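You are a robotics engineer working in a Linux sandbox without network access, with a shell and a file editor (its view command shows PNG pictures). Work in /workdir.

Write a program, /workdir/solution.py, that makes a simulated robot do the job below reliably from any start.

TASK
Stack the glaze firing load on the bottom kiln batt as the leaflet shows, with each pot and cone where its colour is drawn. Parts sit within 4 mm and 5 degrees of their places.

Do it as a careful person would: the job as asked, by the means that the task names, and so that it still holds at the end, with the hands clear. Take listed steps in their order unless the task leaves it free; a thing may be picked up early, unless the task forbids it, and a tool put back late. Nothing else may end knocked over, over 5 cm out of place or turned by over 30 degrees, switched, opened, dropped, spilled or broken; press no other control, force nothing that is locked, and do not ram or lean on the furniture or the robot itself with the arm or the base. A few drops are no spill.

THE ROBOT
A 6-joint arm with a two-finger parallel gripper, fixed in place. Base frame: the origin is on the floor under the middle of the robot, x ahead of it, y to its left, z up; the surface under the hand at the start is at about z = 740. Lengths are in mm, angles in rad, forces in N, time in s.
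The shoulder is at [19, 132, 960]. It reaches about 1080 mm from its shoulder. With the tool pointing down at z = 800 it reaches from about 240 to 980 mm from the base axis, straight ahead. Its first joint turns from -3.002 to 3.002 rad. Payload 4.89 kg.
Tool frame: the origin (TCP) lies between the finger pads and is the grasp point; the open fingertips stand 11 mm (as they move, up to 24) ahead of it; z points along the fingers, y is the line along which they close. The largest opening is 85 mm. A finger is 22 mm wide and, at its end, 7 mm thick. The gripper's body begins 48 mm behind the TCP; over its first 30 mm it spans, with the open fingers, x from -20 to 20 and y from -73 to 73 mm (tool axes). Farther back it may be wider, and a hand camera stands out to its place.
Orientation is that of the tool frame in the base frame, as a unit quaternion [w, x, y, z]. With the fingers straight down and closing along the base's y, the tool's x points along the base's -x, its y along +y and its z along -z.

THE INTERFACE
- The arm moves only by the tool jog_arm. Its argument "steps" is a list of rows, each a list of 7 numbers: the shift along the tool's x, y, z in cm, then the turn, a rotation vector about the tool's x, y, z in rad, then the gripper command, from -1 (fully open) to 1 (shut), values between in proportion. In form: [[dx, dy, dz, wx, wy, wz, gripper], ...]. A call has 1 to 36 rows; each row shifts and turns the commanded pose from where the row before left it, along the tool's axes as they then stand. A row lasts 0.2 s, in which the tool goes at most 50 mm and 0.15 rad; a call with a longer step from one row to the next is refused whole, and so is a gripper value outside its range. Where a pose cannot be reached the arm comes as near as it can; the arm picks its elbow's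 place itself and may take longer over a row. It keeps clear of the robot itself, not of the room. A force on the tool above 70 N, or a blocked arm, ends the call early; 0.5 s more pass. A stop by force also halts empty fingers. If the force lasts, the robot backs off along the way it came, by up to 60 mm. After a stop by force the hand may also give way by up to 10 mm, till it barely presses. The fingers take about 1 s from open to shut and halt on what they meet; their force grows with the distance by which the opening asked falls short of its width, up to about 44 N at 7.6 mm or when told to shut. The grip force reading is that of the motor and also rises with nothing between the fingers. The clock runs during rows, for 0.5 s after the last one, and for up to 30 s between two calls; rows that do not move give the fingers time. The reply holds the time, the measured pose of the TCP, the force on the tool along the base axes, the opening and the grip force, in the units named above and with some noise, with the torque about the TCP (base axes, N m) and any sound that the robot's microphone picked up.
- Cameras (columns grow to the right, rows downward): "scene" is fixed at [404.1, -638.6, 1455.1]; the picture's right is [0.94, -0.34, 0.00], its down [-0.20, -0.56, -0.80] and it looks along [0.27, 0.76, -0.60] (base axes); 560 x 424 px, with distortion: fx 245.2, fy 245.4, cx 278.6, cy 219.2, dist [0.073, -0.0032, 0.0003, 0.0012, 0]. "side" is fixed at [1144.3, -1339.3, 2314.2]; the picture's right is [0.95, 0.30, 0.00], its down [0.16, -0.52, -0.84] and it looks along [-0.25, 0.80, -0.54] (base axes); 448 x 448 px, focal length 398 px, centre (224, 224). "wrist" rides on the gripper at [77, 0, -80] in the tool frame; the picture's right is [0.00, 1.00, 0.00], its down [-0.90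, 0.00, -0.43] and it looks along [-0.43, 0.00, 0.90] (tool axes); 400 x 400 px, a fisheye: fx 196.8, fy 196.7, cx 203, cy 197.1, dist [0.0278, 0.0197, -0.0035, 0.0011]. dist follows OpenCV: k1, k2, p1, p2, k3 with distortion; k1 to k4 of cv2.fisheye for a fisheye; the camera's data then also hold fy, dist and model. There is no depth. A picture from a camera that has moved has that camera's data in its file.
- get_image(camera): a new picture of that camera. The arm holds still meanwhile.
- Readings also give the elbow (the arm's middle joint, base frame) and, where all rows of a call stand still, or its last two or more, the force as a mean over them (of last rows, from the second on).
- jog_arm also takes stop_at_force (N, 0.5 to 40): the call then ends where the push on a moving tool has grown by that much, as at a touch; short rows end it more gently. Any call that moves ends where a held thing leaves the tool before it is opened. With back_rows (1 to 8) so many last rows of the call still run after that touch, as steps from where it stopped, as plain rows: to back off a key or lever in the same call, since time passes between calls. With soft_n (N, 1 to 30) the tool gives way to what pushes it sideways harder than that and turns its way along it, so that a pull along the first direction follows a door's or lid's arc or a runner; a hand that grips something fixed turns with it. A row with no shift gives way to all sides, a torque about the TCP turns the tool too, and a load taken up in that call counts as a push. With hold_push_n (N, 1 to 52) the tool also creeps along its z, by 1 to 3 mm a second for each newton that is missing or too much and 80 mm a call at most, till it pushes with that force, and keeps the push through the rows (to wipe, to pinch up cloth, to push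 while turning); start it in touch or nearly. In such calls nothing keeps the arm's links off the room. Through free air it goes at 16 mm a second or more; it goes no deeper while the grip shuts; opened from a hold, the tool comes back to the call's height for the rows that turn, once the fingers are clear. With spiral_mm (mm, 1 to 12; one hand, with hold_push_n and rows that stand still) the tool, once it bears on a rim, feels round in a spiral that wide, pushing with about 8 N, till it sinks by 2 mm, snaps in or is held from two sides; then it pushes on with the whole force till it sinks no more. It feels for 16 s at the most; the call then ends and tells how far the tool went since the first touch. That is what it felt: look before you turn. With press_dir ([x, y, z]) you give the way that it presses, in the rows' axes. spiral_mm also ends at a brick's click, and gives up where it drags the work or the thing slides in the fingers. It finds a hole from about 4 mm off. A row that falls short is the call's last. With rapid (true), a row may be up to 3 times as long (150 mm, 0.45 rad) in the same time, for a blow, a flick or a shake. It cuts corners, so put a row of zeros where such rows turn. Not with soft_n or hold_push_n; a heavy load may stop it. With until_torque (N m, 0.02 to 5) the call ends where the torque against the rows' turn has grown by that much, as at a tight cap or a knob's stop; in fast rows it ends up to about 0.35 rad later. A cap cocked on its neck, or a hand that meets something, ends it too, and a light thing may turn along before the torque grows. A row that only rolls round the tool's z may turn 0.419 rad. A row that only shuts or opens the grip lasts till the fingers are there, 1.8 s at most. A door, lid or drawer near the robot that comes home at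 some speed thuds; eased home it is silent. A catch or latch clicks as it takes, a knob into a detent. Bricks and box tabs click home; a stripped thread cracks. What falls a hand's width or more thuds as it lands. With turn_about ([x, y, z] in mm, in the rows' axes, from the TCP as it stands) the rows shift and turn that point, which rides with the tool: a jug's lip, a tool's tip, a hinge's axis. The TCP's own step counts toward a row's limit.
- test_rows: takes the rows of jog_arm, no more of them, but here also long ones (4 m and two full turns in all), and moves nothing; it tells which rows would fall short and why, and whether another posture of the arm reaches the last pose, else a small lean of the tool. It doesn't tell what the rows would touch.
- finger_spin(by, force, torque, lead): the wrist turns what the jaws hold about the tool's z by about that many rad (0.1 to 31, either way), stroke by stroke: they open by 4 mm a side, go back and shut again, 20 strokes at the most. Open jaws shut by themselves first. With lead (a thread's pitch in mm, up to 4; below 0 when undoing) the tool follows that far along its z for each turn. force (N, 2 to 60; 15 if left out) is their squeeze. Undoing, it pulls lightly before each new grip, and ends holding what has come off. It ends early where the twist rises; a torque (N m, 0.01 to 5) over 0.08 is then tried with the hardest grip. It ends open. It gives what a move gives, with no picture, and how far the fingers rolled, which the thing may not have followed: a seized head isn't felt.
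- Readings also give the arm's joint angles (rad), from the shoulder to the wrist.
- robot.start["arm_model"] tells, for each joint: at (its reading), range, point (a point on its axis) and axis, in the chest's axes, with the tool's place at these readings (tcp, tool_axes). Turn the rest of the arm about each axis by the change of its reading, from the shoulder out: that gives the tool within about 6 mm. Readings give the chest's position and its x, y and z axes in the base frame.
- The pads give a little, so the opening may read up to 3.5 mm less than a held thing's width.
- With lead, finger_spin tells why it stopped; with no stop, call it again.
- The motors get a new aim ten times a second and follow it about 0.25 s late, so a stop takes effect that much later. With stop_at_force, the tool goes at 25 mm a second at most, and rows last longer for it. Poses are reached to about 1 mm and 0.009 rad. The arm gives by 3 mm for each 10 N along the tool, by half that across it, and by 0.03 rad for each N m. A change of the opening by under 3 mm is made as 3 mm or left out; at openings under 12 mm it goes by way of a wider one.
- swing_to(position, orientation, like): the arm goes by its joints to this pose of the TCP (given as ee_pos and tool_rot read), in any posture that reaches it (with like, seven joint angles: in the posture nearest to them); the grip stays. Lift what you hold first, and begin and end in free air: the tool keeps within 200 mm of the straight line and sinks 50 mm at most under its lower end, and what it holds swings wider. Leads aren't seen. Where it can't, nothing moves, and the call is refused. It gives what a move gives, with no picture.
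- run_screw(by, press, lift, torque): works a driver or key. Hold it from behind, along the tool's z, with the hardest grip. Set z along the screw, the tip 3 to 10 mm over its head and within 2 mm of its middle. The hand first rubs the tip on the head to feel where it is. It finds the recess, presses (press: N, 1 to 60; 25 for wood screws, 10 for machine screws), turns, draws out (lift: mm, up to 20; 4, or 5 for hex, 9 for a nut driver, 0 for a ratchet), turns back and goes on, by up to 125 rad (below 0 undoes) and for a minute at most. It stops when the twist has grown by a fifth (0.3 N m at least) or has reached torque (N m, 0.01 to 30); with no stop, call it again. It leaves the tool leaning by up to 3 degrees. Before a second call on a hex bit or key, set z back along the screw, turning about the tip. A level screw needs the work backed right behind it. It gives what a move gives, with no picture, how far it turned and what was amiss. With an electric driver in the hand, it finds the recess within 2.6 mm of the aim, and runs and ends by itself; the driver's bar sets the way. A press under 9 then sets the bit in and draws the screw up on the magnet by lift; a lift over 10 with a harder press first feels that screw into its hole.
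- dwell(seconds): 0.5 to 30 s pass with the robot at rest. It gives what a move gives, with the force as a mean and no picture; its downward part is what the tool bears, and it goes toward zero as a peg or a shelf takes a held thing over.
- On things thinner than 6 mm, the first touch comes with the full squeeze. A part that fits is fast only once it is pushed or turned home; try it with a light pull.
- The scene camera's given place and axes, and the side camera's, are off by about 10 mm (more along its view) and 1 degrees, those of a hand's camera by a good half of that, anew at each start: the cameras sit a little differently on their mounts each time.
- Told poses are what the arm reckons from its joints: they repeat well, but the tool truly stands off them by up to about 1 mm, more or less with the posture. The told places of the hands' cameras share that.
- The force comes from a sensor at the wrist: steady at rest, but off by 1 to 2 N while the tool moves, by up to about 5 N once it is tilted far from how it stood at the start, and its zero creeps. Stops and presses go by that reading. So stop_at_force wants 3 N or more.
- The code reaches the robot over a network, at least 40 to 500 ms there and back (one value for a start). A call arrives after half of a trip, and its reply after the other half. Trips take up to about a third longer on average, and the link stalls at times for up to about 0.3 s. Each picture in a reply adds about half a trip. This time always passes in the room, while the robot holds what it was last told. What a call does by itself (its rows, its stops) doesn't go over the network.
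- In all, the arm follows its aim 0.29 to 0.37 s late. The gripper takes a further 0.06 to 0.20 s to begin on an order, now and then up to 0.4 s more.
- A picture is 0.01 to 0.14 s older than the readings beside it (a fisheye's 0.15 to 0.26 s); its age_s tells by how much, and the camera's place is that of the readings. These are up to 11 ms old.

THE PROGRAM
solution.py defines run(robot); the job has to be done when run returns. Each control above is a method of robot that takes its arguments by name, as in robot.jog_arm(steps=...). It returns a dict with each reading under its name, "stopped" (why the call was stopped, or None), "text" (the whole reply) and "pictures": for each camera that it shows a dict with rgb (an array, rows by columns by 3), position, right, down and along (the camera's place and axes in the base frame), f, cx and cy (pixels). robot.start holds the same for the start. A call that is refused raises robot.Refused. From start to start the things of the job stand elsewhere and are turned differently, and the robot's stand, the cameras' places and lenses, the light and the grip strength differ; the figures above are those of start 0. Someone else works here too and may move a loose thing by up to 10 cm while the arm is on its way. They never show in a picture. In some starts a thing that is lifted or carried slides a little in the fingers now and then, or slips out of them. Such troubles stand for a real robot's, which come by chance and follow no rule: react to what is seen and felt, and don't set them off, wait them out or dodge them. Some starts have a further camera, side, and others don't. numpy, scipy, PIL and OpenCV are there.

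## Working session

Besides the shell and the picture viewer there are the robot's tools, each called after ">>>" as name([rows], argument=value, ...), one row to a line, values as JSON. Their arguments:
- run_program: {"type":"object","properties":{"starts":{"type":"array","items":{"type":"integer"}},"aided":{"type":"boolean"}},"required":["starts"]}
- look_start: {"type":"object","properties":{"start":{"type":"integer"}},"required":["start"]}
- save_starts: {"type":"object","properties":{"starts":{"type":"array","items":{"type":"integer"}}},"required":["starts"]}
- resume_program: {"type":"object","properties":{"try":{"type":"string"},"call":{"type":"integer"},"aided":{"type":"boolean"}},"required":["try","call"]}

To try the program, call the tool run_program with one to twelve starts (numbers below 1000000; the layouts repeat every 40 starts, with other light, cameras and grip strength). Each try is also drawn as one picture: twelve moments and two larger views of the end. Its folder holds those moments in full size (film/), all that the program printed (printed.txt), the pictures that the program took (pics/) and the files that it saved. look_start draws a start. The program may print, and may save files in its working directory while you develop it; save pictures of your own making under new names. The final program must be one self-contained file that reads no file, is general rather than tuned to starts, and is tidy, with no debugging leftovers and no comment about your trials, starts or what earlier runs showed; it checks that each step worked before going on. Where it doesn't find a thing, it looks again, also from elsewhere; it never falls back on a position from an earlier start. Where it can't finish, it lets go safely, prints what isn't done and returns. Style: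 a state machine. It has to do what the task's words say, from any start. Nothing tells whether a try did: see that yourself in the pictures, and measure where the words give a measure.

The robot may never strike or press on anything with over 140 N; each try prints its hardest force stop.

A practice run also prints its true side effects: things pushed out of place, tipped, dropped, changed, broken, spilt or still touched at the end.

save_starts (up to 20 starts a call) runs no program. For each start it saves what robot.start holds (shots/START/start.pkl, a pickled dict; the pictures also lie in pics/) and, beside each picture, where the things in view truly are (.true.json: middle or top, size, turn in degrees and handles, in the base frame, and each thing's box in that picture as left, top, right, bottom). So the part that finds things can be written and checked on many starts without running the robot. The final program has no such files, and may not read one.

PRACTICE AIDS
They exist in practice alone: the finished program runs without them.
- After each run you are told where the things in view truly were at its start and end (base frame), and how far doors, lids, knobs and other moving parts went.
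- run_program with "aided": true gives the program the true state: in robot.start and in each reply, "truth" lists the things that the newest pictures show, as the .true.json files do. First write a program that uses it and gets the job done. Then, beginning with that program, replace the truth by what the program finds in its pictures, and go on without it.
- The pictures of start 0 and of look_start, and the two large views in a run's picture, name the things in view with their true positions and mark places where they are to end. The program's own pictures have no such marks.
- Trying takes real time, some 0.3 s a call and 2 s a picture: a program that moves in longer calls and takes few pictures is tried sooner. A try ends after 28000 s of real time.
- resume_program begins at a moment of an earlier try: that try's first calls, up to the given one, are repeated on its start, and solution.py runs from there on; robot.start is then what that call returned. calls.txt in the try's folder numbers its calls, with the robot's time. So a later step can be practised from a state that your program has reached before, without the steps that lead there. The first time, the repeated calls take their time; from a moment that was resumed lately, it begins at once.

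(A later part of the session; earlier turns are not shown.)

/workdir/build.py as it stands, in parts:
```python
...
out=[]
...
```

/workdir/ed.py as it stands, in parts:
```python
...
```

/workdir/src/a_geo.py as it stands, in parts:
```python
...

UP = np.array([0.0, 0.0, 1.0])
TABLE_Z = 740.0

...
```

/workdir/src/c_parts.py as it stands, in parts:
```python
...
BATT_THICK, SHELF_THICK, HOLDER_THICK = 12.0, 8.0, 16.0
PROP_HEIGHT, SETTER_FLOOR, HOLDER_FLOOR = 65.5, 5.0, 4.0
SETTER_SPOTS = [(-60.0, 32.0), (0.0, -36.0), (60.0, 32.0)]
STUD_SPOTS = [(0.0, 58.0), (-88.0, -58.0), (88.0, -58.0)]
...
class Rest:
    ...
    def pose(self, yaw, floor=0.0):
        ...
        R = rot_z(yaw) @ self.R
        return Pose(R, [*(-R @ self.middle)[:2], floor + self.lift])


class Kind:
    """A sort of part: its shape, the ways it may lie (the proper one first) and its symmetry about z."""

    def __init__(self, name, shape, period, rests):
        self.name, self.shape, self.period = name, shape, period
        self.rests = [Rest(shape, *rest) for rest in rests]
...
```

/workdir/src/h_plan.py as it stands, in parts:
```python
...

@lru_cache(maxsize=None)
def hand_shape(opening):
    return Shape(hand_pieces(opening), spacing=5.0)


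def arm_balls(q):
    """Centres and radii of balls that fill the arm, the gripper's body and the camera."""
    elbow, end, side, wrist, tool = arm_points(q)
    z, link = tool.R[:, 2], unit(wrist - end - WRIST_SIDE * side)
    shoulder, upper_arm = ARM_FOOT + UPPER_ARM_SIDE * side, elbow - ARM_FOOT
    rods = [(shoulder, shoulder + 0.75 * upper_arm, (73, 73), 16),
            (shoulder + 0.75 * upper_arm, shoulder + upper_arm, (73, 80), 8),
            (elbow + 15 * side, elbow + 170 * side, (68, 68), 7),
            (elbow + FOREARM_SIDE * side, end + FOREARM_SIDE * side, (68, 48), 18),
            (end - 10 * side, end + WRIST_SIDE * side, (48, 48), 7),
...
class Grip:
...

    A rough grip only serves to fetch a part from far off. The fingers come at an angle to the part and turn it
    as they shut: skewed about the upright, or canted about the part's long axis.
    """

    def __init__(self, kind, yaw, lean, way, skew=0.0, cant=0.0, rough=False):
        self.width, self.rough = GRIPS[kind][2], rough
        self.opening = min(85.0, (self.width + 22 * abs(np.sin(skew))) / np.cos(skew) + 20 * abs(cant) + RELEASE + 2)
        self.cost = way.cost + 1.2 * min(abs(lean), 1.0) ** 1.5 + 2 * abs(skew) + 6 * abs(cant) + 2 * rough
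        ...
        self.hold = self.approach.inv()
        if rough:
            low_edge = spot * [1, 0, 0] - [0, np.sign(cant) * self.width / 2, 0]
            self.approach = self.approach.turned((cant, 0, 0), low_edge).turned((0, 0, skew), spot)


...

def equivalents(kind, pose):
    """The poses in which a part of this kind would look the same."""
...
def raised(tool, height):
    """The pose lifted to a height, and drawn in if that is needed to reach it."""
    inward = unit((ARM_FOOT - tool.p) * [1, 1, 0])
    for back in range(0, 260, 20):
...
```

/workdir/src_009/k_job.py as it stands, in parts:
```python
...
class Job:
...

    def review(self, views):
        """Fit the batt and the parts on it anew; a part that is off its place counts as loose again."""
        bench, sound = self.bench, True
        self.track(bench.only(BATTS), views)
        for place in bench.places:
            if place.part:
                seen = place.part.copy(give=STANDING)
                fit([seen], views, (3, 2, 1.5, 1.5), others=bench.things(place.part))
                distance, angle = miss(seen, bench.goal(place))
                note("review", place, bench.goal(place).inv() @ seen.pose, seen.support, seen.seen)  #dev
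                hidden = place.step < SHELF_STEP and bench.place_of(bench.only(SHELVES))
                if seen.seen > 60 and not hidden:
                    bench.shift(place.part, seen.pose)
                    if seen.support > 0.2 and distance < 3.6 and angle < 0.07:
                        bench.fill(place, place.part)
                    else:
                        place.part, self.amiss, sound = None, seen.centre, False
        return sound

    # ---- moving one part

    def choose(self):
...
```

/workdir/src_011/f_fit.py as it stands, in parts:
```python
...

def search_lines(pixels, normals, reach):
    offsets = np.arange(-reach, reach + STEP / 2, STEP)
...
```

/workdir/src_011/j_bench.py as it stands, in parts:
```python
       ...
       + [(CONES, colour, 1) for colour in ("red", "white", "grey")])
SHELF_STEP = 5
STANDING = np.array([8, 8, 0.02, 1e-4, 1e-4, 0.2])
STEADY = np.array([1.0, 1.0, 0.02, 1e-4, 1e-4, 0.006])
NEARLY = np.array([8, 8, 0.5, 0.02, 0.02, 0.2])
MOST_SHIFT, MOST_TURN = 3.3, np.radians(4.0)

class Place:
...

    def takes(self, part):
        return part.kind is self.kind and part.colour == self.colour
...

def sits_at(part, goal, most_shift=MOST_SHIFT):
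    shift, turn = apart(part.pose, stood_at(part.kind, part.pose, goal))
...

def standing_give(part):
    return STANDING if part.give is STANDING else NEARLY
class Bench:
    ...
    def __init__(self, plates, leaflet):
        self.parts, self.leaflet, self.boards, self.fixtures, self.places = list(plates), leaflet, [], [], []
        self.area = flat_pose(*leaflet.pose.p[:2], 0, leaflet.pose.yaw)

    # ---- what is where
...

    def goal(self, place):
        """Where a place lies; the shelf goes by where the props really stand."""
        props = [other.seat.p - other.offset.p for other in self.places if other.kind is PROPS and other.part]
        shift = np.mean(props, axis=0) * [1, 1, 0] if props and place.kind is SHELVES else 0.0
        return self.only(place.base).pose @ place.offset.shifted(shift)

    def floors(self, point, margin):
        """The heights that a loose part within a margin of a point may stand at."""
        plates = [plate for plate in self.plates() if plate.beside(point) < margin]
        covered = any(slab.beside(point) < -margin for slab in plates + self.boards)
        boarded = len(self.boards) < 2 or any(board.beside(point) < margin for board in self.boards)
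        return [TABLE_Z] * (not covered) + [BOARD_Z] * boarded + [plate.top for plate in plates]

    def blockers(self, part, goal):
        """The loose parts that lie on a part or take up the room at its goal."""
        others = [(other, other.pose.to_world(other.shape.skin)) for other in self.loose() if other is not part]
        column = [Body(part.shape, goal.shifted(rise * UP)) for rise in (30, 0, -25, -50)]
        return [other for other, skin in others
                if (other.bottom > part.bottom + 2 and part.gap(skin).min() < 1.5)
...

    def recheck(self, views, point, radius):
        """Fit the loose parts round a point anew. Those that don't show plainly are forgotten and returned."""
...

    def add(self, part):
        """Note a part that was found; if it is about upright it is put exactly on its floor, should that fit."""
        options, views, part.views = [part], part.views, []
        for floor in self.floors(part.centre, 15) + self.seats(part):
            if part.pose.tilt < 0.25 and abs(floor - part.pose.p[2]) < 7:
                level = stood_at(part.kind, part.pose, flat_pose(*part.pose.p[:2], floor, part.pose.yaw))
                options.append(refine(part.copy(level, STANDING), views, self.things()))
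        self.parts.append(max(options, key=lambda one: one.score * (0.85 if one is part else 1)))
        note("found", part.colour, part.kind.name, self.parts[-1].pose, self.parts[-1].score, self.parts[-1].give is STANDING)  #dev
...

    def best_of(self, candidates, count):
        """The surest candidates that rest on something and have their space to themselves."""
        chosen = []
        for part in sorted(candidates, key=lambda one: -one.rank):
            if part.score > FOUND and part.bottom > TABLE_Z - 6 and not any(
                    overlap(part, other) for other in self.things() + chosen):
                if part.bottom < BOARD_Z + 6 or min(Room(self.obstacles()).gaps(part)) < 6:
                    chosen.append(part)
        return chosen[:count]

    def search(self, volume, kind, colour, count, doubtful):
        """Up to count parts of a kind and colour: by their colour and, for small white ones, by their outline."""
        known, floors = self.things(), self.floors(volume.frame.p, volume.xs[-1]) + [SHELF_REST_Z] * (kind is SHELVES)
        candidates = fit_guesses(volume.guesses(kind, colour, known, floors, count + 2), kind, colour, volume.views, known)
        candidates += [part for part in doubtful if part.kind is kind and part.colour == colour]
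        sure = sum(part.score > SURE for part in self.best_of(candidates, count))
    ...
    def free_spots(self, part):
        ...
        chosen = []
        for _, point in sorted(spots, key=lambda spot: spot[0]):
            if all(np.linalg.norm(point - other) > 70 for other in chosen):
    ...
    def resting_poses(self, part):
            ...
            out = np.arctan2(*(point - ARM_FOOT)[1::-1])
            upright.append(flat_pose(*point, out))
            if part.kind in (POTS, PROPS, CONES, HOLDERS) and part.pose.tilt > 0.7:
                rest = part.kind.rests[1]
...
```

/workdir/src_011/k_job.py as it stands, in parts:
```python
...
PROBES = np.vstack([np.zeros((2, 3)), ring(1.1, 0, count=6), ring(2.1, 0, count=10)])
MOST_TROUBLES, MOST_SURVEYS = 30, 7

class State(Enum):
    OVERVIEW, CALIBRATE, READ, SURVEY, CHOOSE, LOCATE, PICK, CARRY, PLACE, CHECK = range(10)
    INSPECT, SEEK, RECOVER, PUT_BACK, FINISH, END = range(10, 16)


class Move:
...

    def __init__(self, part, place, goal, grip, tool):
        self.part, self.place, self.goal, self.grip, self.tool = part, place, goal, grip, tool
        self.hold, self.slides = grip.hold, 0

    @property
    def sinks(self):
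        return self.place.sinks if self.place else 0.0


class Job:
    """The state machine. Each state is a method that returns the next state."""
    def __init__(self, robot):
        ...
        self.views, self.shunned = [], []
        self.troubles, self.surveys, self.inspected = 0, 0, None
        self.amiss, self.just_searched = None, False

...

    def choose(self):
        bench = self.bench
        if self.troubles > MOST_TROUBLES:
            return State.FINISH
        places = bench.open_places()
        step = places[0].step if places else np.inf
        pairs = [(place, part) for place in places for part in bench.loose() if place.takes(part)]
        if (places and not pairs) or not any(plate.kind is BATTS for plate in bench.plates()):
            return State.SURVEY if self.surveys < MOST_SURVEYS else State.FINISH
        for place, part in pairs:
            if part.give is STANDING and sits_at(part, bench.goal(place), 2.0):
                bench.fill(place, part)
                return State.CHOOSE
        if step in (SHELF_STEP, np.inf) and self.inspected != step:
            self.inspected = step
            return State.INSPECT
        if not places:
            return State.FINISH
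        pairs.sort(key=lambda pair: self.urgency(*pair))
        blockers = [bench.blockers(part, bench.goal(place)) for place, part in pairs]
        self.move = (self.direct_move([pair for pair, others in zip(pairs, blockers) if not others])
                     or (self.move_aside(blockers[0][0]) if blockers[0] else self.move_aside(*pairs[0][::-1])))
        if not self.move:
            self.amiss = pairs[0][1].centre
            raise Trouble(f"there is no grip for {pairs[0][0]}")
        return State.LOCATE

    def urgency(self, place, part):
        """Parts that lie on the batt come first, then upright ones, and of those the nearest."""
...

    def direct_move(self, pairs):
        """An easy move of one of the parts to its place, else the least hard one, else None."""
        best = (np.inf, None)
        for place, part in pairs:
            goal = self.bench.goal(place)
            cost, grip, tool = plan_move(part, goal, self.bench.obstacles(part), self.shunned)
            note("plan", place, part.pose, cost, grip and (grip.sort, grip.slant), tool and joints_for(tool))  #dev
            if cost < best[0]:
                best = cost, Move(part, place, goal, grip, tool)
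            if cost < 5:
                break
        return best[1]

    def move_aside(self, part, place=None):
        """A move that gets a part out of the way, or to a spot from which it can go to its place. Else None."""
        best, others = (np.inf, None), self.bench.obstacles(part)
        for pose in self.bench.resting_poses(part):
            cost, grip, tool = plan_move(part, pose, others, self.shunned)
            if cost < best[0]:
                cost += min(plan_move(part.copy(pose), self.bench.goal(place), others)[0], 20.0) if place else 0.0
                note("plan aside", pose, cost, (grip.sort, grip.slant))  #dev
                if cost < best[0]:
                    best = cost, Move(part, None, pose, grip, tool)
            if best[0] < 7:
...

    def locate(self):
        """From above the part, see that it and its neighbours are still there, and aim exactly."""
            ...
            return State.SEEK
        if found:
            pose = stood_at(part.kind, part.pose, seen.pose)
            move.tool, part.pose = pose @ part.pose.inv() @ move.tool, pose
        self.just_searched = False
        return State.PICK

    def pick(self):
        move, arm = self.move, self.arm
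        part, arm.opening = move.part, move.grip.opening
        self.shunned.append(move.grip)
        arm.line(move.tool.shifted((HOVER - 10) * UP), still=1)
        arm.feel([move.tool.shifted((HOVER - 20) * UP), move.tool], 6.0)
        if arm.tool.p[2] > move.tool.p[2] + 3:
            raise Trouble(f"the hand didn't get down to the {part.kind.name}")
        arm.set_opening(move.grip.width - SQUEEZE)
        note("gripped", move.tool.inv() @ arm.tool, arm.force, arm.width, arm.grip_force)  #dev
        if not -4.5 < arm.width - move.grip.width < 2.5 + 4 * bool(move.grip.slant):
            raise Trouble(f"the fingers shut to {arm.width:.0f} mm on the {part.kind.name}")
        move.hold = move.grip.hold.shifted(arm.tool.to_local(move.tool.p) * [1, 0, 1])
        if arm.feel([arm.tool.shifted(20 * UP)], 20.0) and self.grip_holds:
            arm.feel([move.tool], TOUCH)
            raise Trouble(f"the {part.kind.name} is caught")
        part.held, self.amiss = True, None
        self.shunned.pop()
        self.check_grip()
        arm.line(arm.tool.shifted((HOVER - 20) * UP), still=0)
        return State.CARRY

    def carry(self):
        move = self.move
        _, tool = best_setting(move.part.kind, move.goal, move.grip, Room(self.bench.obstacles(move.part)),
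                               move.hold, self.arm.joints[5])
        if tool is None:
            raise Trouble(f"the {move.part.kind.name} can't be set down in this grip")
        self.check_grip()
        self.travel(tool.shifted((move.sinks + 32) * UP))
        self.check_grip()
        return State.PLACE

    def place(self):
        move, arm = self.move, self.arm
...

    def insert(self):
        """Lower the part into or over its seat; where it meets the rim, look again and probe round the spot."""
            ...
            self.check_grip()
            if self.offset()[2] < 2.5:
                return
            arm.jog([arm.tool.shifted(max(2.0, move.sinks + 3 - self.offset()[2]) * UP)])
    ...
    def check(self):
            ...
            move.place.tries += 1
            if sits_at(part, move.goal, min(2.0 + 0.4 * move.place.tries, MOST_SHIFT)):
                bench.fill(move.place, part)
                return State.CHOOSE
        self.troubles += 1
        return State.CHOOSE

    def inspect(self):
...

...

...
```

```bash
cd /workdir; cat > e2.py <<'E'
from ed import *
# ---- bench
sub('j_bench','MOST_SHIFT, MOST_TURN = 3.3, np.radians(4.0)','CLOSE_SHIFT, MOST_SHIFT, MOST_TURN = 2.0, 3.3, np.radians(4.0)')
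sub('j_bench','''    def takes(self, part):''','''    @property
    def tolerance(self):
        """How far off its part may be seen; the more often it was set, the more is put down to the seeing."""
        return min(CLOSE_SHIFT + 0.4 * self.tries, MOST_SHIFT)

    def takes(self, part):''')
between('j_bench','def sits_at(','def standing_give','''def sits_at(part, goal, tolerance):
    """Whether a part and its hollows are at their goal. Its hole and the pads set a cone better than it is seen."""
    proper, spots = stood_at(part.kind, part.pose, goal), [(0, 0, 0), *HOLLOWS.get(part.shape, (None, []))[1]]
    shift = np.linalg.norm(part.pose.to_world(spots) - proper.to_world(spots), axis=1).max()
    return max(shift / tolerance, apart(part.pose, proper)[1] / MOST_TURN) < (2.25 if part.kind is CONES else 1)


def stands_near(part, goal):
    """Whether a part can be slid to its goal."""
    shift, turn = apart(part.pose, stood_at(part.kind, part.pose, goal))
    return part.give is STANDING and abs(part.pose.p[2] - goal.p[2]) < 2 and shift < 15 and turn < 0.3


''')
sub('j_bench','''        self.area = flat_pose(*leaflet.pose.p[:2], 0, leaflet.pose.yaw)
''','''        self.area, self.empty_spots = flat_pose(*leaflet.pose.p[:2], 0, leaflet.pose.yaw), []
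''')
between('j_bench','    def goal(self, place):','    def floors','''    def goal(self, place):
        """Where a place lies. The shelf goes by where the props stand; its load makes up half of the shelf's error."""
        base = self.only(place.base)
        props = [other.seat.p - other.offset.p for other in self.places if other.kind is PROPS and other.part]
        if place.kind is SHELVES and props:
            return base.pose @ place.offset.shifted(np.mean(props, axis=0) * LEVEL_PART)
        below = self.place_of(base) if place.base is SHELVES else None
        if below:
            error = (below.offset @ place.offset).p - (below.seat @ place.offset).p
            return base.pose @ place.offset.shifted(error / 2 * LEVEL_PART)
        return base.pose @ place.offset

''')
sub('a_geo','UP = np.array([0.0, 0.0, 1.0])\n','UP, LEVEL_PART = np.array([0.0, 0.0, 1.0]), np.array([1.0, 1.0, 0.0])\n')
sub('h_plan','* [1, 1, 0])','* LEVEL_PART)')
sub('j_bench','''        others = [(other, other.pose.to_world(other.shape.skin)) for other in self.loose() if other is not part]
''','''        others = [(other, other.pose.to_world(other.shape.skin)) for other in self.loose()
                  if other is not part and not (rides_on(other, part) and stands_near(part, goal))]
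''')
sub('j_bench','''        part.pose = pose
        for place in self.places:''','''        for other in self.loose():
            if rides_on(other, part):
                other.pose = pose @ part.pose.inv() @ other.pose
        part.pose = pose
        for place in self.places:''')
between('j_bench','    def review(','    def recheck','''    def review(self, views):
        """Fit the batt and its load anew; a part that is off its place counts as loose. Returns whether all showed."""
        plain, shelved = True, any(place.part for place in self.places if place.kind is SHELVES)
        if not self.track(self.only(BATTS), views):
            self.forget(self.only(BATTS))
            return False
        for place in self.places:
            if place.part and not (shelved and place.step < SHELF_STEP):
                part, goal = place.part, self.goal(place)
                seen = settle(part.copy(give=STANDING), views, self.things(part))
                note("review", place, goal.inv() @ seen.pose, seen.support, seen.seen)  #dev
                if seen.seen > 60 and seen.support > 0.28 and sits_at(seen, goal, place.tolerance + 0.3):
                    self.shift(part, seen.pose)
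                    self.fill(place, part)
                elif seen.seen > 60:
                    self.shift(part, seen.pose if seen.support > SURE else part.pose)
                    self.vacate(place)
                    plain &= seen.support > SURE
        return plain

''')
between('j_bench','    def best_of(','    def search','''    def best_of(self, candidates, count):
        """The surest candidates that rest on something and have their space to themselves.

        Those near a spot where the fingers shut on nothing have to be all the surer.
        """
        chosen = []
        for part in sorted(candidates, key=lambda one: -one.rank):
            doubt = 1.5 ** sum(np.linalg.norm(part.centre - spot) < 100 for spot in self.empty_spots)
            if part.score > FOUND * doubt and part.bottom > TABLE_Z - 6 and not any(
                    overlap(part, other) for other in self.things() + chosen):
                if part.bottom < BOARD_Z + 6 or min(Room(self.obstacles()).gaps(part)) < 6:
                    chosen.append(part)
        return chosen[:count]

''')
sub('j_bench','sorted(spots, key=lambda spot: spot[0])','sorted(spots, key=cost_of)')
sub('j_bench','''            upright.append(flat_pose(*point, out))
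''','''            upright += [flat_pose(*point, out + turn) for turn in np.arange(0, part.kind.period + 0.01, 0.53)]
''')
# ---- job
sub('k_job','''    OVERVIEW, CALIBRATE, READ, SURVEY, CHOOSE, LOCATE, PICK, CARRY, PLACE, CHECK = range(10)
    INSPECT, SEEK, RECOVER, PUT_BACK, FINISH, END = range(10, 16)
''','''    OVERVIEW, CALIBRATE, READ, SURVEY, CHOOSE, LOCATE, PICK, NUDGE, CARRY, PLACE, RELEASE, CHECK = range(12)
    INSPECT, SEEK, RECOVER, PUT_BACK, FINISH, END = range(12, 18)
''')
sub('k_job','MOST_TROUBLES, MOST_SURVEYS = 30, 7','MOST_TROUBLES, MOST_SURVEYS, MOST_INSPECTIONS = 30, 7, 4')
sub('k_job','''    def __init__(self, part, place, goal, grip, tool):
        self.part, self.place, self.goal, self.grip, self.tool = part, place, goal, grip, tool
''','''    def __init__(self, part, place, grip, tool, goal):
        self.part, self.place, self.grip, self.tool, self.goal = part, place, grip, tool, goal
''')
sub('k_job','''        self.troubles, self.surveys, self.inspected = 0, 0, None
''','''        self.troubles, self.surveys, self.stuck = 0, 0, 0
        self.step, self.inspections = None, []
''')
between('k_job','    def choose(self):','    def urgency','''    def choose(self):
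        bench, self.move = self.bench, None
        places = bench.open_places()
        pairs = [(place, part) for place in places for part in bench.loose() if place.takes(part)]
        for place, part in pairs:
            if part.give is STANDING and sits_at(part, bench.goal(place), CLOSE_SHIFT):
                bench.fill(place, part)
                return State.CHOOSE
        if self.troubles > MOST_TROUBLES or self.stuck > 3:
            return State.FINISH
        if (places and not pairs) or not any(plate.kind is BATTS for plate in bench.plates()):
            return State.SURVEY if self.surveys < MOST_SURVEYS else State.FINISH
        before, self.step = self.step, places[0].step if places else DONE
        if self.step in (SHELF_STEP, DONE) and self.step != before and self.inspections.count(self.step) < MOST_INSPECTIONS:
            return State.INSPECT
        if not places:
            return State.FINISH
        pairs.sort(key=lambda pair: self.urgency(*pair))
        blockers = [bench.blockers(part, bench.goal(place)) for place, part in pairs]
        self.move = (self.direct_move([pair for pair, others in zip(pairs, blockers) if not others])
                     or (self.move_aside(blockers[0][0]) if blockers[0] else self.move_aside(*pairs[0][::-1])))
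        self.stuck = 0 if self.move else self.stuck + 1
        if not self.move:
            self.amiss = pairs[0][1].centre
            raise Trouble(f"there is no grip for {pairs[0][0]}")
        return State.LOCATE

''')
sub('j_bench','SHELF_STEP = 5\n','SHELF_STEP, DONE = 5, 9\n')
between('k_job','    def direct_move','    def locate','''    def direct_move(self, pairs):
        """An easy move of one of the parts to its place, else the least hard one, else None."""
        bench, best = self.bench, (np.inf, None)
        for place, part in pairs:
            cost, *plan = plan_move(part, [(0.0, bench.goal(place))], grips_for(part.kind), bench.obstacles(part),
                                    self.shunned)
            note("plan", place, part.pose, cost, plan[0] and (*plan[0].sort[0][1:], *plan[0].sort[1:], joints_for(plan[1])))  #dev
            best = min(best, (cost, (part, place, *plan)), key=cost_of)
            if cost < 5:
                break
        return best[1] and Move(*best[1])

    def move_aside(self, part, place=None):
        """A move that gets a part out of the way, or to a spot from which it can go to its place. Else None."""
        others, grips = self.bench.obstacles(part), grips_for(part.kind)
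        goals = [(plan_move(part.copy(pose), [(0.0, self.bench.goal(place))], grips, others)[0] if place else 0.0, pose)
                 for pose in self.bench.resting_poses(part)]
        goals = [(min(cost, 20.0), pose) for cost, pose in goals]
        cost, *plan = plan_move(part, goals, grips + rough_grips_for(part.kind), others, self.shunned)
        note("plan aside", part.kind.name, cost, plan[0] and (*plan[0].sort[0][1:], *plan[0].sort[1:], plan[0].rough, plan[0].opening, joints_for(plan[1]), plan[2]))  #dev
        return Move(part, None, *plan) if cost < np.inf else None

''')
between('k_job','        if found:\n            pose = stood_at','    def insert','''        if found:
            pose = stood_at(part.kind, part.pose, seen.pose)
            move.tool, part.pose = pose @ part.pose.inv() @ move.tool, pose
        if move.place and stands_near(part, move.goal):
            self.sight_base(view)
        self.just_searched = False
        return State.PICK

    def pick(self):
        move, arm = self.move, self.arm
        part, grip, arm.opening = move.part, move.grip, move.grip.opening
        self.shunned.append(grip)
        arm.line(move.tool.shifted((HOVER - 10) * UP), still=1)
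        arm.feel([move.tool.shifted((HOVER - 20) * UP), move.tool], 6.0)
        if arm.tool.p[2] > move.tool.p[2] + 3:
            raise Trouble(f"the hand didn't get down to the {part.kind.name}")
        arm.set_opening(grip.width - SQUEEZE)
        note("gripped", move.tool.inv() @ arm.tool, arm.force, arm.width, arm.grip_force)  #dev
        if part.kind is CONES and not grip.rough:
            self.square_up()
        if not self.grip_holds:
            self.bench.empty_spots.append(part.centre)
        if not self.grip_holds or arm.width > (grip.opening - 4 if grip.rough else grip.width + 2.5):
            raise Trouble(f"the fingers shut to {arm.width:.0f} mm on the {part.kind.name}")
        move.hold = grip.hold.shifted(arm.tool.to_local(move.tool.p) * [1, 0, 1])
        if move.place and stands_near(part, move.goal):
            self.shunned.pop()
            return State.NUDGE
        if arm.feel([arm.tool.shifted(20 * UP)], 20.0) and self.grip_holds:
            arm.feel([move.tool], TOUCH)
            raise Trouble(f"the {part.kind.name} is caught")
        part.held, self.amiss = True, None
        self.shunned.pop()
        self.check_grip()
        arm.line(arm.tool.shifted((HOVER - 20) * UP), still=0)
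        return State.CARRY

    def square_up(self):
        """A cone that is caught by two edges reads too wide; turn the fingers till a pad lies flat on it."""
        move, arm, way = self.move, self.arm, 1
        for _ in range(4):
            width, pose = arm.width, move.part.pose
            twist = np.pi / 6 - np.arccos(min(width / CONE_SIDE, 1))
            if twist < 0.045 or width > CONE_SIDE + 1:
                return
            move.part.pose = pose @ flat_pose(0, 0, 0, way * twist)
            move.tool = move.part.pose @ pose.inv() @ move.tool
            arm.set_opening(move.grip.width + 7)
            arm.feel([move.tool], 6.0)
            arm.set_opening(move.grip.width - SQUEEZE)
            note("squared", way * twist * 57.3, arm.width)  #dev
            way = way if arm.width < width else -way

    def nudge(self):
        """Slide a part that stands close to its place into it, with what it bears."""
        for _ in range(3):
            tool = self.setting().shifted(0.5 * UP)
            if np.linalg.norm(self.offset()[:2]) < 0.45 and apart(self.arm.tool, tool)[1] < 0.012:
                break
            self.arm.feel([tool], TOUCH, 20)
        note("nudged", self.offset())  #dev
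        return State.RELEASE

    def carry(self):
        move = self.move
        _, tool = best_setting(move.part.kind, move.goal, move.grip, Room(self.bench.obstacles(move.part), 2.0),
                               move.hold, self.arm.joints[5])
        if tool is None:
            raise Trouble(f"the {move.part.kind.name} can't be set down in this grip")
        self.check_grip()
        self.travel(tool.shifted((move.sinks + (60 if move.grip.slant else 32)) * UP))
        self.check_grip()
        return State.PLACE

    def place(self):
        move, arm = self.move, self.arm
        if not (move.grip.slant or self.sight_load()) and move.slides < 3:
            move.slides += 1
            return State.CARRY
        if move.sinks > 7:
            self.insert()
            return State.RELEASE
        tool = self.setting()
        arm.feel([tool.shifted(rise * UP) for rise in (move.sinks + 18, move.sinks + 6, -6)], TOUCH, 10)
        note("touch", bool(arm.stopped), self.offset(), arm.force)  #dev
        self.check_grip()
        if self.offset()[2] > 2.5 and move.slides < 2:
            move.slides += 1
            arm.line(arm.tool.shifted(12 * UP))
            return State.PLACE
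        if self.offset()[2] > 10 and not move.grip.slant:
            raise Trouble(f"the {move.part.kind.name} met something on its way down")
        return State.RELEASE

    def release(self):
        move, arm = self.move, self.arm
        pose = arm.tool @ move.hold
        arm.set_opening(move.grip.opening if move.grip.rough else move.grip.width + LET_GO)
        self.bench.shift(move.part, pose.shifted((move.goal.p[2] - pose.p[2]) * UP))
        move.part.held, self.amiss = False, move.part.centre
        arm.line(arm.tool.shifted(HOVER * UP))
        return State.CHECK

''')
sub('k_job','if self.offset()[2] < 2.5:\n                return','if self.offset()[2] < 0.42 * move.sinks:\n                return')
sub('k_job','''            if sits_at(part, move.goal, min(2.0 + 0.4 * move.place.tries, MOST_SHIFT)):
                bench.fill(move.place, part)
                return State.CHOOSE
        self.troubles += 1
''','''            if sits_at(part, move.goal, move.place.tolerance):
                bench.fill(move.place, part)
                return State.CHOOSE
        self.troubles += 1 if move.place else 0.5
''')
between('k_job','    def inspect','    # ---- when things go wrong','''    def inspect(self):
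        """Look the load over, before the shelf hides its lower level and at the end."""
        self.inspections.append(self.step)
        self.amiss = self.bench.only(BATTS).centre + (20 if self.step == SHELF_STEP else 95) * UP
        if not self.bench.review(self.look_round(self.amiss, 220, 3)):
            return State.SEEK
        self.amiss = None
        return State.CHOOSE

''')
sub('k_job','held.pose, self.inspected = arm.tool @ move.hold, None\n                room = Room(self.bench.obstacles(held))','held.pose, self.step = arm.tool @ move.hold, None\n                room = Room(self.bench.obstacles(held))')
sub('h_plan','RELEASE','LET_GO')
sub('h_plan','''        self.width, self.rough = GRIPS[kind][2], rough
''','''        self.width, self.rough, self.slant = GRIPS[kind][2], rough, bool(skew or cant)
''')
sub('h_plan','''        if rough:
            low_edge''','''        if self.slant:
            low_edge''')
sub('c_parts','''PROP_HEIGHT, SETTER_FLOOR, HOLDER_FLOOR = 65.5, 5.0, 4.0
''','''PROP_HEIGHT, SETTER_FLOOR, HOLDER_FLOOR, CONE_SIDE = 65.5, 5.0, 4.0, 15.76
''')
E
python e2.py; cat > t.py <<'E'
from dev import *
import k_job, time
def job_at(name,call,state='CHOOSE'):
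    B=bench_at(name,call,state); J=k_job.Job.__new__(k_job.Job); J.bench,J.shunned=B,[]; return J
os.environ['LOUD']='1'
for name,call in [('011_start21',300),('011_start26',300),('011_start18',245),('011_start18',270),('011_start9',258),('011_start22',230)]:
    if not os.path.exists(f'runs/{name}/states.pkl'): continue
    J=job_at(name,call); B=J.bench; pl=[p for p in B.places if p.kind is HOLDERS][0]; h=B.only(HOLDERS); t=time.time(); print(name,call)
    m=J.direct_move([(pl,h)]) or J.move_aside(h,pl); print(time.time()-t, m and F(Room(B.obstacles(h)).arm_gap(joints_for(m.tool))))
E
export OMP_NUM_THREADS=1 OPENBLAS_NUM_THREADS=1; python t.py; cat /tmp/m1.txt /tmp/m2.txt
```

```text
011_start21 300
plan step 7: terracotta holder at [0.0, -48.0] on the shelf <937.3 508.7 749.0 y104 t0> inf None
plan aside holder 12.23 (6.00 None 52 7.00 -0.59 3.14 True 83.53 [0.29 1.26 0.76 2.62 1.36 2.43] <704.2 -198.4 749.0 y104 t0>)
23.113235473632812 4.2
011_start26 300
plan step 7: terracotta holder at [0.0, -48.0] on the shelf <958.9 424.2 749.0 y106 t0> inf None
plan aside holder 9.38 (6.00 None 0 7.00 -0.59 3.14 True 83.53 [0.24 1.24 0.80 2.62 1.31 2.36] <747.0 -226.8 749.0 y103 t0>)
22.284980535507202 11.7
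011_start18 245
plan step 7: terracotta holder at [0.0, -48.0] on the shelf <441.2 947.5 749.0 y-164 t0> inf None
plan aside holder 9.59 (6.00 None -52 7.00 0.59 3.14 True 85.00 [1.07 1.24 0.78 2.61 1.49 -0.13] <712.0 344.4 749.0 y58 t0>)
17.29719591140747 10.8
011_start18 270
plan step 7: terracotta holder at [0.0, -48.0] on the shelf <433.2 980.4 747.0 y62 t8> inf None
plan aside holder 8.77 (2.00 None -52 7.00 0.77 0.00 True 42.00 [1.07 1.27 0.76 2.66 1.53 0.01] <712.0 344.4 749.0 y58 t0>)
14.294578313827515 3.8
011_start22 230
plan step 7: terracotta holder at [0.0, -48.0] on the shelf <927.2 211.0 749.0 y92 t0> 1.70 (2.00 None 0.00 7.00 -0.28 3.14 [0.01 1.19 0.67 1.85 1.29 1.55])
1.0955634117126465 11.5
011_start21 326 326
011_start18 350 350
011_start26 332 332
011_start22 571 571
```

```bash
cd /workdir; cat > e3.py <<'E'
from ed import *
between('g_search','def find_in_hand','def rides_on','''def find_in_hand(part, view, hold):
    """The held part as the view shows it: where it was gripped, unless it has plainly slid or swung."""
    tool = view.tool
    gripped = part.copy(tool @ hold, FIRM)
    pads, across = tool.to_world((0, 0, fingertip(view.opening) - 9)), tool.R[:, 1]

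    def fitted(pose, give, reaches):
        one = part.copy(pose, give)
        fit([one], [view], reaches, axes=tool.R)
        return one

    def coloured(one):
        return np.mean(colour_inside(one, [view]) or 0.0)

    def gain(one):
        """How many more edge points it explains, less a toll for the slide and the swing."""
        slide = (one.pose.to_world(firm.pose.to_local(pads)) - pads) / [4, 4, 12]
        toll = 4 + 0.05 * one.seen + slide @ slide + (apart(one.pose, firm.pose)[1] / 0.25) ** 2
        return one.support * one.seen - firm.support * max(firm.seen, one.seen) - toll if one.support > 0.35 else -1

    firm = max((fitted(gripped.pose, FIRM, reaches) for reaches in ((3, 2, 1.5, 1.5), (1.5, 1.5), (0.8,))),
               key=lambda one: one.support - 0.03 * np.linalg.norm(one.centre - gripped.centre) ** 2)
    tries = [fitted(gripped.pose.turned(swing * across, pads).shifted(ahead * np.cross(across, UP) - down * UP),
                    SLID, (5, 3, 2, 1.5, 1.5)) for swing in SWINGS for ahead, down in SLIDES]
    slid = [one for one in tries if gain(one) > 0 and coloured(one) > coloured(firm) - 0.15]
    return max(slid, key=gain, default=firm)


''')
E
python e3.py; cat > t_hand.py <<'E'
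from dev import *
for name in sys.argv[1:]:
    st,L,S=rundata(name)
    for j,(c,n,D) in enumerate(S):
        if n!='PLACE': continue
        B=bench_at(name,c,'PLACE'); hold=Pose(*D['move']['hold']); part=B.mine
        for v in views_at(B,c+1,S[j+1][0])[:3]:
            t=time.time(); seen=find_in_hand(part,v,hold); e=v.tool@hold; d=v.tool.to_local(seen.centre)-hold.to_world(part.shape.middle)
            if seen.give is not FIRM or np.abs(d).max()>1.1 or seen.support<.45:
                tr=[t for t in v.truth if part.kind.name in t['name'] and np.linalg.norm(np.array(t['centre'])-seen.centre)<45]
                print(name,v.call,part.colour,part.kind.name,seen.give is FIRM,F(d),F(np.degrees(apart(e,seen.pose)[1])),F(seen.support,2),seen.seen,'true-seen',[(F(v.tool.R.T@(np.array(t['centre'])-seen.pose.to_world(part.shape.middle))),t['tilt']) for t in tr],flush=True)
            hold=v.tool.inv()@seen.pose
E
export OMP_NUM_THREADS=1 OPENBLAS_NUM_THREADS=1; cat /tmp/m1.txt /tmp/m2.txt; timeout 560 python t_hand.py 011_start18 011_start22
```

```text
011_start21 326 326
011_start18 350 350
011_start26 332 332
011_start22 571 571
011_start18 190 white prop True [0.4, -0.1, 0.0] 0.7 0.45 72 true-seen [([1.1, 0.8, 0.1], 1)]
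011_start18 254 terracotta holder False [-14.1, -1.3, 8.8] 1.3 0.71 109 true-seen [([2.1, -0.6, -2.2], 1)]
011_start22 82 white setter True [1.2, -0.2, 0.0] 0.0 0.71 64 true-seen [([0.4, 0.8, 1.0], 0)]
011_start22 124 yellow pot False [0.6, 0.2, -1.0] 0.6 0.7 85 true-seen [([-0.8, -1.0, 0.7], 0)]
011_start22 251 white cone False [-0.7, 0.2, -0.0] 2.5 0.85 33 true-seen [([-2.6, 0.2, -1.2], 1)]
011_start22 565 terracotta holder True [-0.5, 0.1, -0.1] 0.5 0.44 137 true-seen [([-0.4, 1.3, -0.4], 0)]
```

```bash
cd /workdir; pkill -f mkstates; cat > e4.py <<'E'
from ed import *
between('h_plan','@lru_cache(maxsize=None)\ndef rough_grips_for','def equivalents','''@lru_cache(maxsize=None)
def rough_grips_for(kind):
    """For a far holder, and for a lying cone, which the pads' corners take just above the floor."""
    if kind is CONES:
        return [Grip(kind, yaw, lean, Way(0.0, 21 - 22 * np.sin(lean), place=3.3 - 4 * np.sin(lean), toe=-11.0), rough=True)
                for yaw in np.radians([90, 210, 330]) for lean in np.radians([35, 45, 55, 70, 90])]
    ways = [Way(abs(place) / 25 + height / 6, height, place=place)
            for place in (-52, -42, -30, -15, 0, 15, 30, 42, 52) for height in (2.0, 6.0)]
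    skews = np.radians([0, 15, -15, 28, -28, 38, -38, 47, -47, 54, -54])
    choices = product(BOTH_WAYS, np.radians([24, -24, 34, -34, 44, -44]), ways, skews, np.radians([0, 7, -7, 14, -14]))
    return [Grip(kind, *choice, rough=True) for choice in choices] if kind is HOLDERS else []


''')
sub('h_plan','''    A rough grip only serves to fetch a part from far off. The fingers come at an angle to the part and turn it
    as they shut: skewed about the upright, or canted about the part's long axis.
''','''    A rough grip only serves to put a part where it can be taken properly. For more reach the fingers may come
    aslant and turn the part as they shut: skewed about the upright, or canted about its long axis.
''')
sub('c_parts','''        return Pose(R, [*(-R @ self.middle)[:2], floor + self.lift])
''','''        return Pose(R, [*(-R @ self.middle)[:2], floor + self.lift])

    def like(self, pose, floor):
        """The pose of this sort that is most like the given one."""
        axis = 0 if abs(self.R[2, 2]) > 0.9 else 2
        yaw = np.arctan2(*pose.R[1::-1, axis]) - np.arctan2(*self.R[1::-1, axis])
        return self.pose(yaw, floor).shifted(pose.to_world(self.middle) * LEVEL_PART)
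''')
between('j_bench','    def add(self','        self.parts.append(max','''    def add(self, part):
        """Note a part that was found; it is put exactly on its floor, should that fit."""
        options, views, part.views = [part], part.views, []
        for rest, floor in product(part.kind.rests, self.floors(part.centre, 15) + self.seats(part)):
            pose = rest.like(part.pose, floor)
            if abs(pose.tilt - part.pose.tilt) < 0.25 and abs(pose.p[2] - part.pose.p[2]) < 7:
                options.append(refine(part.copy(pose, STANDING), views, self.things()))
''')
E
python e4.py; python build.py; sed -n '/^    def locate/,/^    def pick/p' src/k_job.py; grep -n "inspected\|RELEASE" src/*.py; cat > t.py <<'E'
from dev import *
import k_job, time
os.environ['LOUD']='1'
B=bench_at('011_start22',245,'CHOOSE'); J=k_job.Job.__new__(k_job.Job); J.bench,J.shunned=B,[]
c=[p for p in B.loose() if p.kind is CONES][0]; pl=[p for p in B.places if p.takes(c)][0]
for yaw in (0,1.5,3,4.5):
    c.pose=CONES.rests[1].pose(yaw,BOARD_Z).shifted([780,-150,0]); t=time.time()
    m=J.direct_move([(pl,c)]) or J.move_aside(c,pl); print(time.time()-t)
h=B.only(HOLDERS); print([str(p) for p in B.open_places()], B.goal(B.place_of(h)).p, (B.only(SHELVES).pose@B.place_of(h).offset).p)
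E
export OMP_NUM_THREADS=1 OPENBLAS_NUM_THREADS=1; python t.py
```

```text
2294 lines
    def locate(self):
        """From above the part, see that it and its neighbours are still there, and aim exactly."""
        move, bench = self.move, self.bench
        part, hover = move.part, move.tool.shifted(HOVER * UP)
        self.amiss = part.centre
        self.travel(hover, 85 if Room(bench.obstacles()).tightness(hover, 85) < 2 else move.grip.opening)
        view = self.arm.look()
        seen = settle(part.copy(give=standing_give(part)), [view], bench.things(part))
        found = seen.support > 0.35 and np.linalg.norm(seen.centre - part.centre) < 5
        shares = [colour_inside(other, [view], bench.things(other)) for other in bench.loose()
                  if np.linalg.norm(other.centre - part.centre) < 170]
        moved = any(len(share) > 25 and np.mean(share) < 0.15 for share in shares)
        note("locate", seen.centre - part.centre, seen.support, seen.match, seen.seen, [np.mean(s) for s in shares if len(s) > 25])  #dev
        snap(view, [seen], bench.things(part))  #dev
        if (moved or not found) and not (self.just_searched and seen.support > 0.2):
            return State.SEEK
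        if found:
            pose = stood_at(part.kind, part.pose, seen.pose)
            move.tool, part.pose = pose @ part.pose.inv() @ move.tool, pose
        if move.place and stands_near(part, move.goal):
            self.sight_base(view)
        self.just_searched = False
        return State.PICK

    def pick(self):
src/k_job.py:14:    OVERVIEW, CALIBRATE, READ, SURVEY, CHOOSE, LOCATE, PICK, NUDGE, CARRY, PLACE, RELEASE, CHECK = range(12)
src/k_job.py:356:        return State.RELEASE
src/k_job.py:376:            return State.RELEASE
src/k_job.py:387:        return State.RELEASE
plan step 8: red cone at [-36.0, 0.0] on the holder <780.0 -179.0 753.5 y0 t90> inf None
plan aside cone 24.34 (-1.00 None -0.70 -11.00 1.57 1.57 True 27.50 [-0.41 0.82 1.38 2.20 1.57 -1.98] <766.6 -204.2 753.5 y124 t90>)
47.39014911651611
plan step 8: red cone at [-36.0, 0.0] on the holder <808.9 -152.1 753.5 y86 t90> inf None
plan aside cone 24.43 (0.33 None -0.46 -11.00 1.22 1.57 True 27.50 [-0.42 0.77 1.65 2.75 1.45 2.81] <720.1 -333.9 753.5 y113 t90>)
44.852601528167725
plan step 8: red cone at [-36.0, 0.0] on the holder <784.1 -121.3 753.5 y172 t90> inf None
plan aside cone 5.50 (8.38 None 1.01 -11.00 0.61 1.57 True 27.50 [-0.64 1.00 1.17 1.57 0.77 0.81] <749.6 -300.0 749.0 y68 t0>)
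45.2140998840332
plan step 8: red cone at [-36.0, 0.0] on the holder <751.7 -143.9 753.5 y-102 t90> inf None
plan aside cone 24.34 (0.33 None -0.46 -11.00 1.22 1.57 True 27.50 [-0.37 0.96 1.05 1.66 1.63 -0.15] <720.1 -333.9 753.5 y113 t90>)
40.00736403465271
['step 8: red cone at [-36.0, 0.0] on the holder', 'step 8: white cone at [0.0, 0.0] on the holder', 'step 8: grey cone at [36.0, 0.0] on the holder'] [806.89248278  12.57020859 825.47709782] [806.69420596  13.00775355 825.47712107]
```

```bash
cd /workdir; cat > e5.py <<'E'
from ed import *
sub('k_job','self.hold, self.slides = grip.hold, 0\n','self.hold, self.slides, self.short = grip.hold, 0, bool(place) and stands_near(part, goal)\n')
sub('k_job','if move.place and stands_near(part, move.goal):','if move.short:')
E
python e5.py; cat > t.py <<'E'
from dev import *
B=bench_at('011_start22',245,'CHOOSE')
c=[p for p in B.loose() if p.kind is CONES][0]
others=B.obstacles(c)
for yaw in (0,4.5):
    c.pose=CONES.rests[1].pose(yaw,BOARD_Z).shifted([780,-150,0]); here=Room(others+[c])
    for g in rough_grips_for(CONES)[:5]:
        tool=c.pose@g.approach; q=joints_for(tool)
        print(yaw,F(np.degrees(g.sort[1])),handy(tool),q is not None and F(here.arm_gap(q)),F(here.gaps(Body(hand_shape(28),tool)),2),F(here.column(tool,g.opening)),can_shut(c,g,tool,Room(others,1.0)),[F(best_setting(CONES,p,g,Room(others))[0]) for p in B.resting_poses(c)[:6]])
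E
export OMP_NUM_THREADS=1 OPENBLAS_NUM_THREADS=1; python t.py
```

```text
0 35.0 True -33.0 [-22.43, 40.0, -3.96] inf False [0.3, 0.4, 0.3, 0.2, 0.3, 0.4]
0 45.0 True -16.2 [-21.47, 40.0, -3.92] inf False [0.5, 0.6, 0.9, 0.4, 1.0, 1.1]
0 55.0 True -2.7 [-7.66, 40.0, -2.15] inf False [inf, inf, inf, inf, inf, inf]
0 70.0 True 19.6 [6.12, 40.0, 1.81] 0.9 True [inf, inf, inf, inf, inf, inf]
0 90.0 True 54.4 [6.12, 40.0, 1.85] 0.8 True [inf, inf, inf, inf, inf, inf]
4.5 35.0 True False [6.12, 40.0, 1.6] inf False [0.3, 0.4, 0.3, 0.2, 0.3, 0.4]
4.5 45.0 True False [6.12, 40.0, 1.68] inf False [0.5, 0.6, 0.9, 0.4, 1.0, 1.1]
4.5 55.0 True 1.5 [6.12, 40.0, 1.74] inf False [inf, inf, inf, inf, inf, inf]
4.5 70.0 True 39.8 [6.12, 40.0, 1.81] 0.8 True [inf, inf, inf, inf, inf, inf]
4.5 90.0 True 38.5 [6.12, 40.0, 1.85] 0.8 True [inf, inf, inf, inf, inf, inf]
```

```bash
cd /workdir && ls && wc -l src/* && cat build.py && export OMP_NUM_THREADS=1 OPENBLAS_NUM_THREADS=1 && python build.py && python -c "import solution" && ls runs
```

```text
ba0.py
base.py
build.py
cal0.npy
calls.py
cam.py
collect_run.py
collect_tail.py
colours.pkl
colours2.pkl
dev.py
dev_tail.py
e1.py
e2.py
e3.py
e4.py
e5.py
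ed.py
lay.py
leaf0.pkl
mkset.py
mkstates.py
n.sh
pics
rp.py
runs
shots
snaps.py
solution.py
src
src_009
src_011
start0
stats.py
t.py
t_feas.py
t_hand.py
t_model.py
t_search.py
th.py
v
   156 src/a_geo.py
   135 src/b_shape.py
    90 src/c_parts.py
   179 src/d_view.py
   126 src/f_fit.py
   379 src/g_search.py
   281 src/h_plan.py
    72 src/i_arm.py
   313 src/j_bench.py
   504 src/k_job.py
  2235 total
import glob,sys,re
dev = len(sys.argv)<2 or sys.argv[1]!='final'
out=[]
for f in sorted(glob.glob('/workdir/src/[a-z]_*.py')):
    lines=[l for l in open(f).read().split('\n') if not re.match(r'from [a-z]_\w+ import \*',l) and (dev or not l.endswith('#dev'))]
    out.append('\n'.join(lines).strip('\n'))
s='\n\n\n'.join(out)+'\n'
if dev: s+=open('/workdir/dev_tail.py').read()
open('/workdir/solution.py','w').write(s); compile(s,'solution.py','exec'); print(len(s.split('\n')),'lines')
2294 lines
002_start1
004_start0
005_start0
006_start44
006_start45
006_start53
006_start58
007_start0
007_start112
007_start82
007_start84
007_start85
007_start89
007_start95
007_start98
008_start0
009_start0
009_start1
009_start2
009_start3
009_start5
009_start6
010_start13
010_start18
010_start21
010_start22
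010_start26
010_start27
010_start29
010_start3
010_start4
010_start5
010_start6
010_start9
011_start13
011_start18
011_start21
011_start22
011_start26
011_start27
011_start4
011_start9
```

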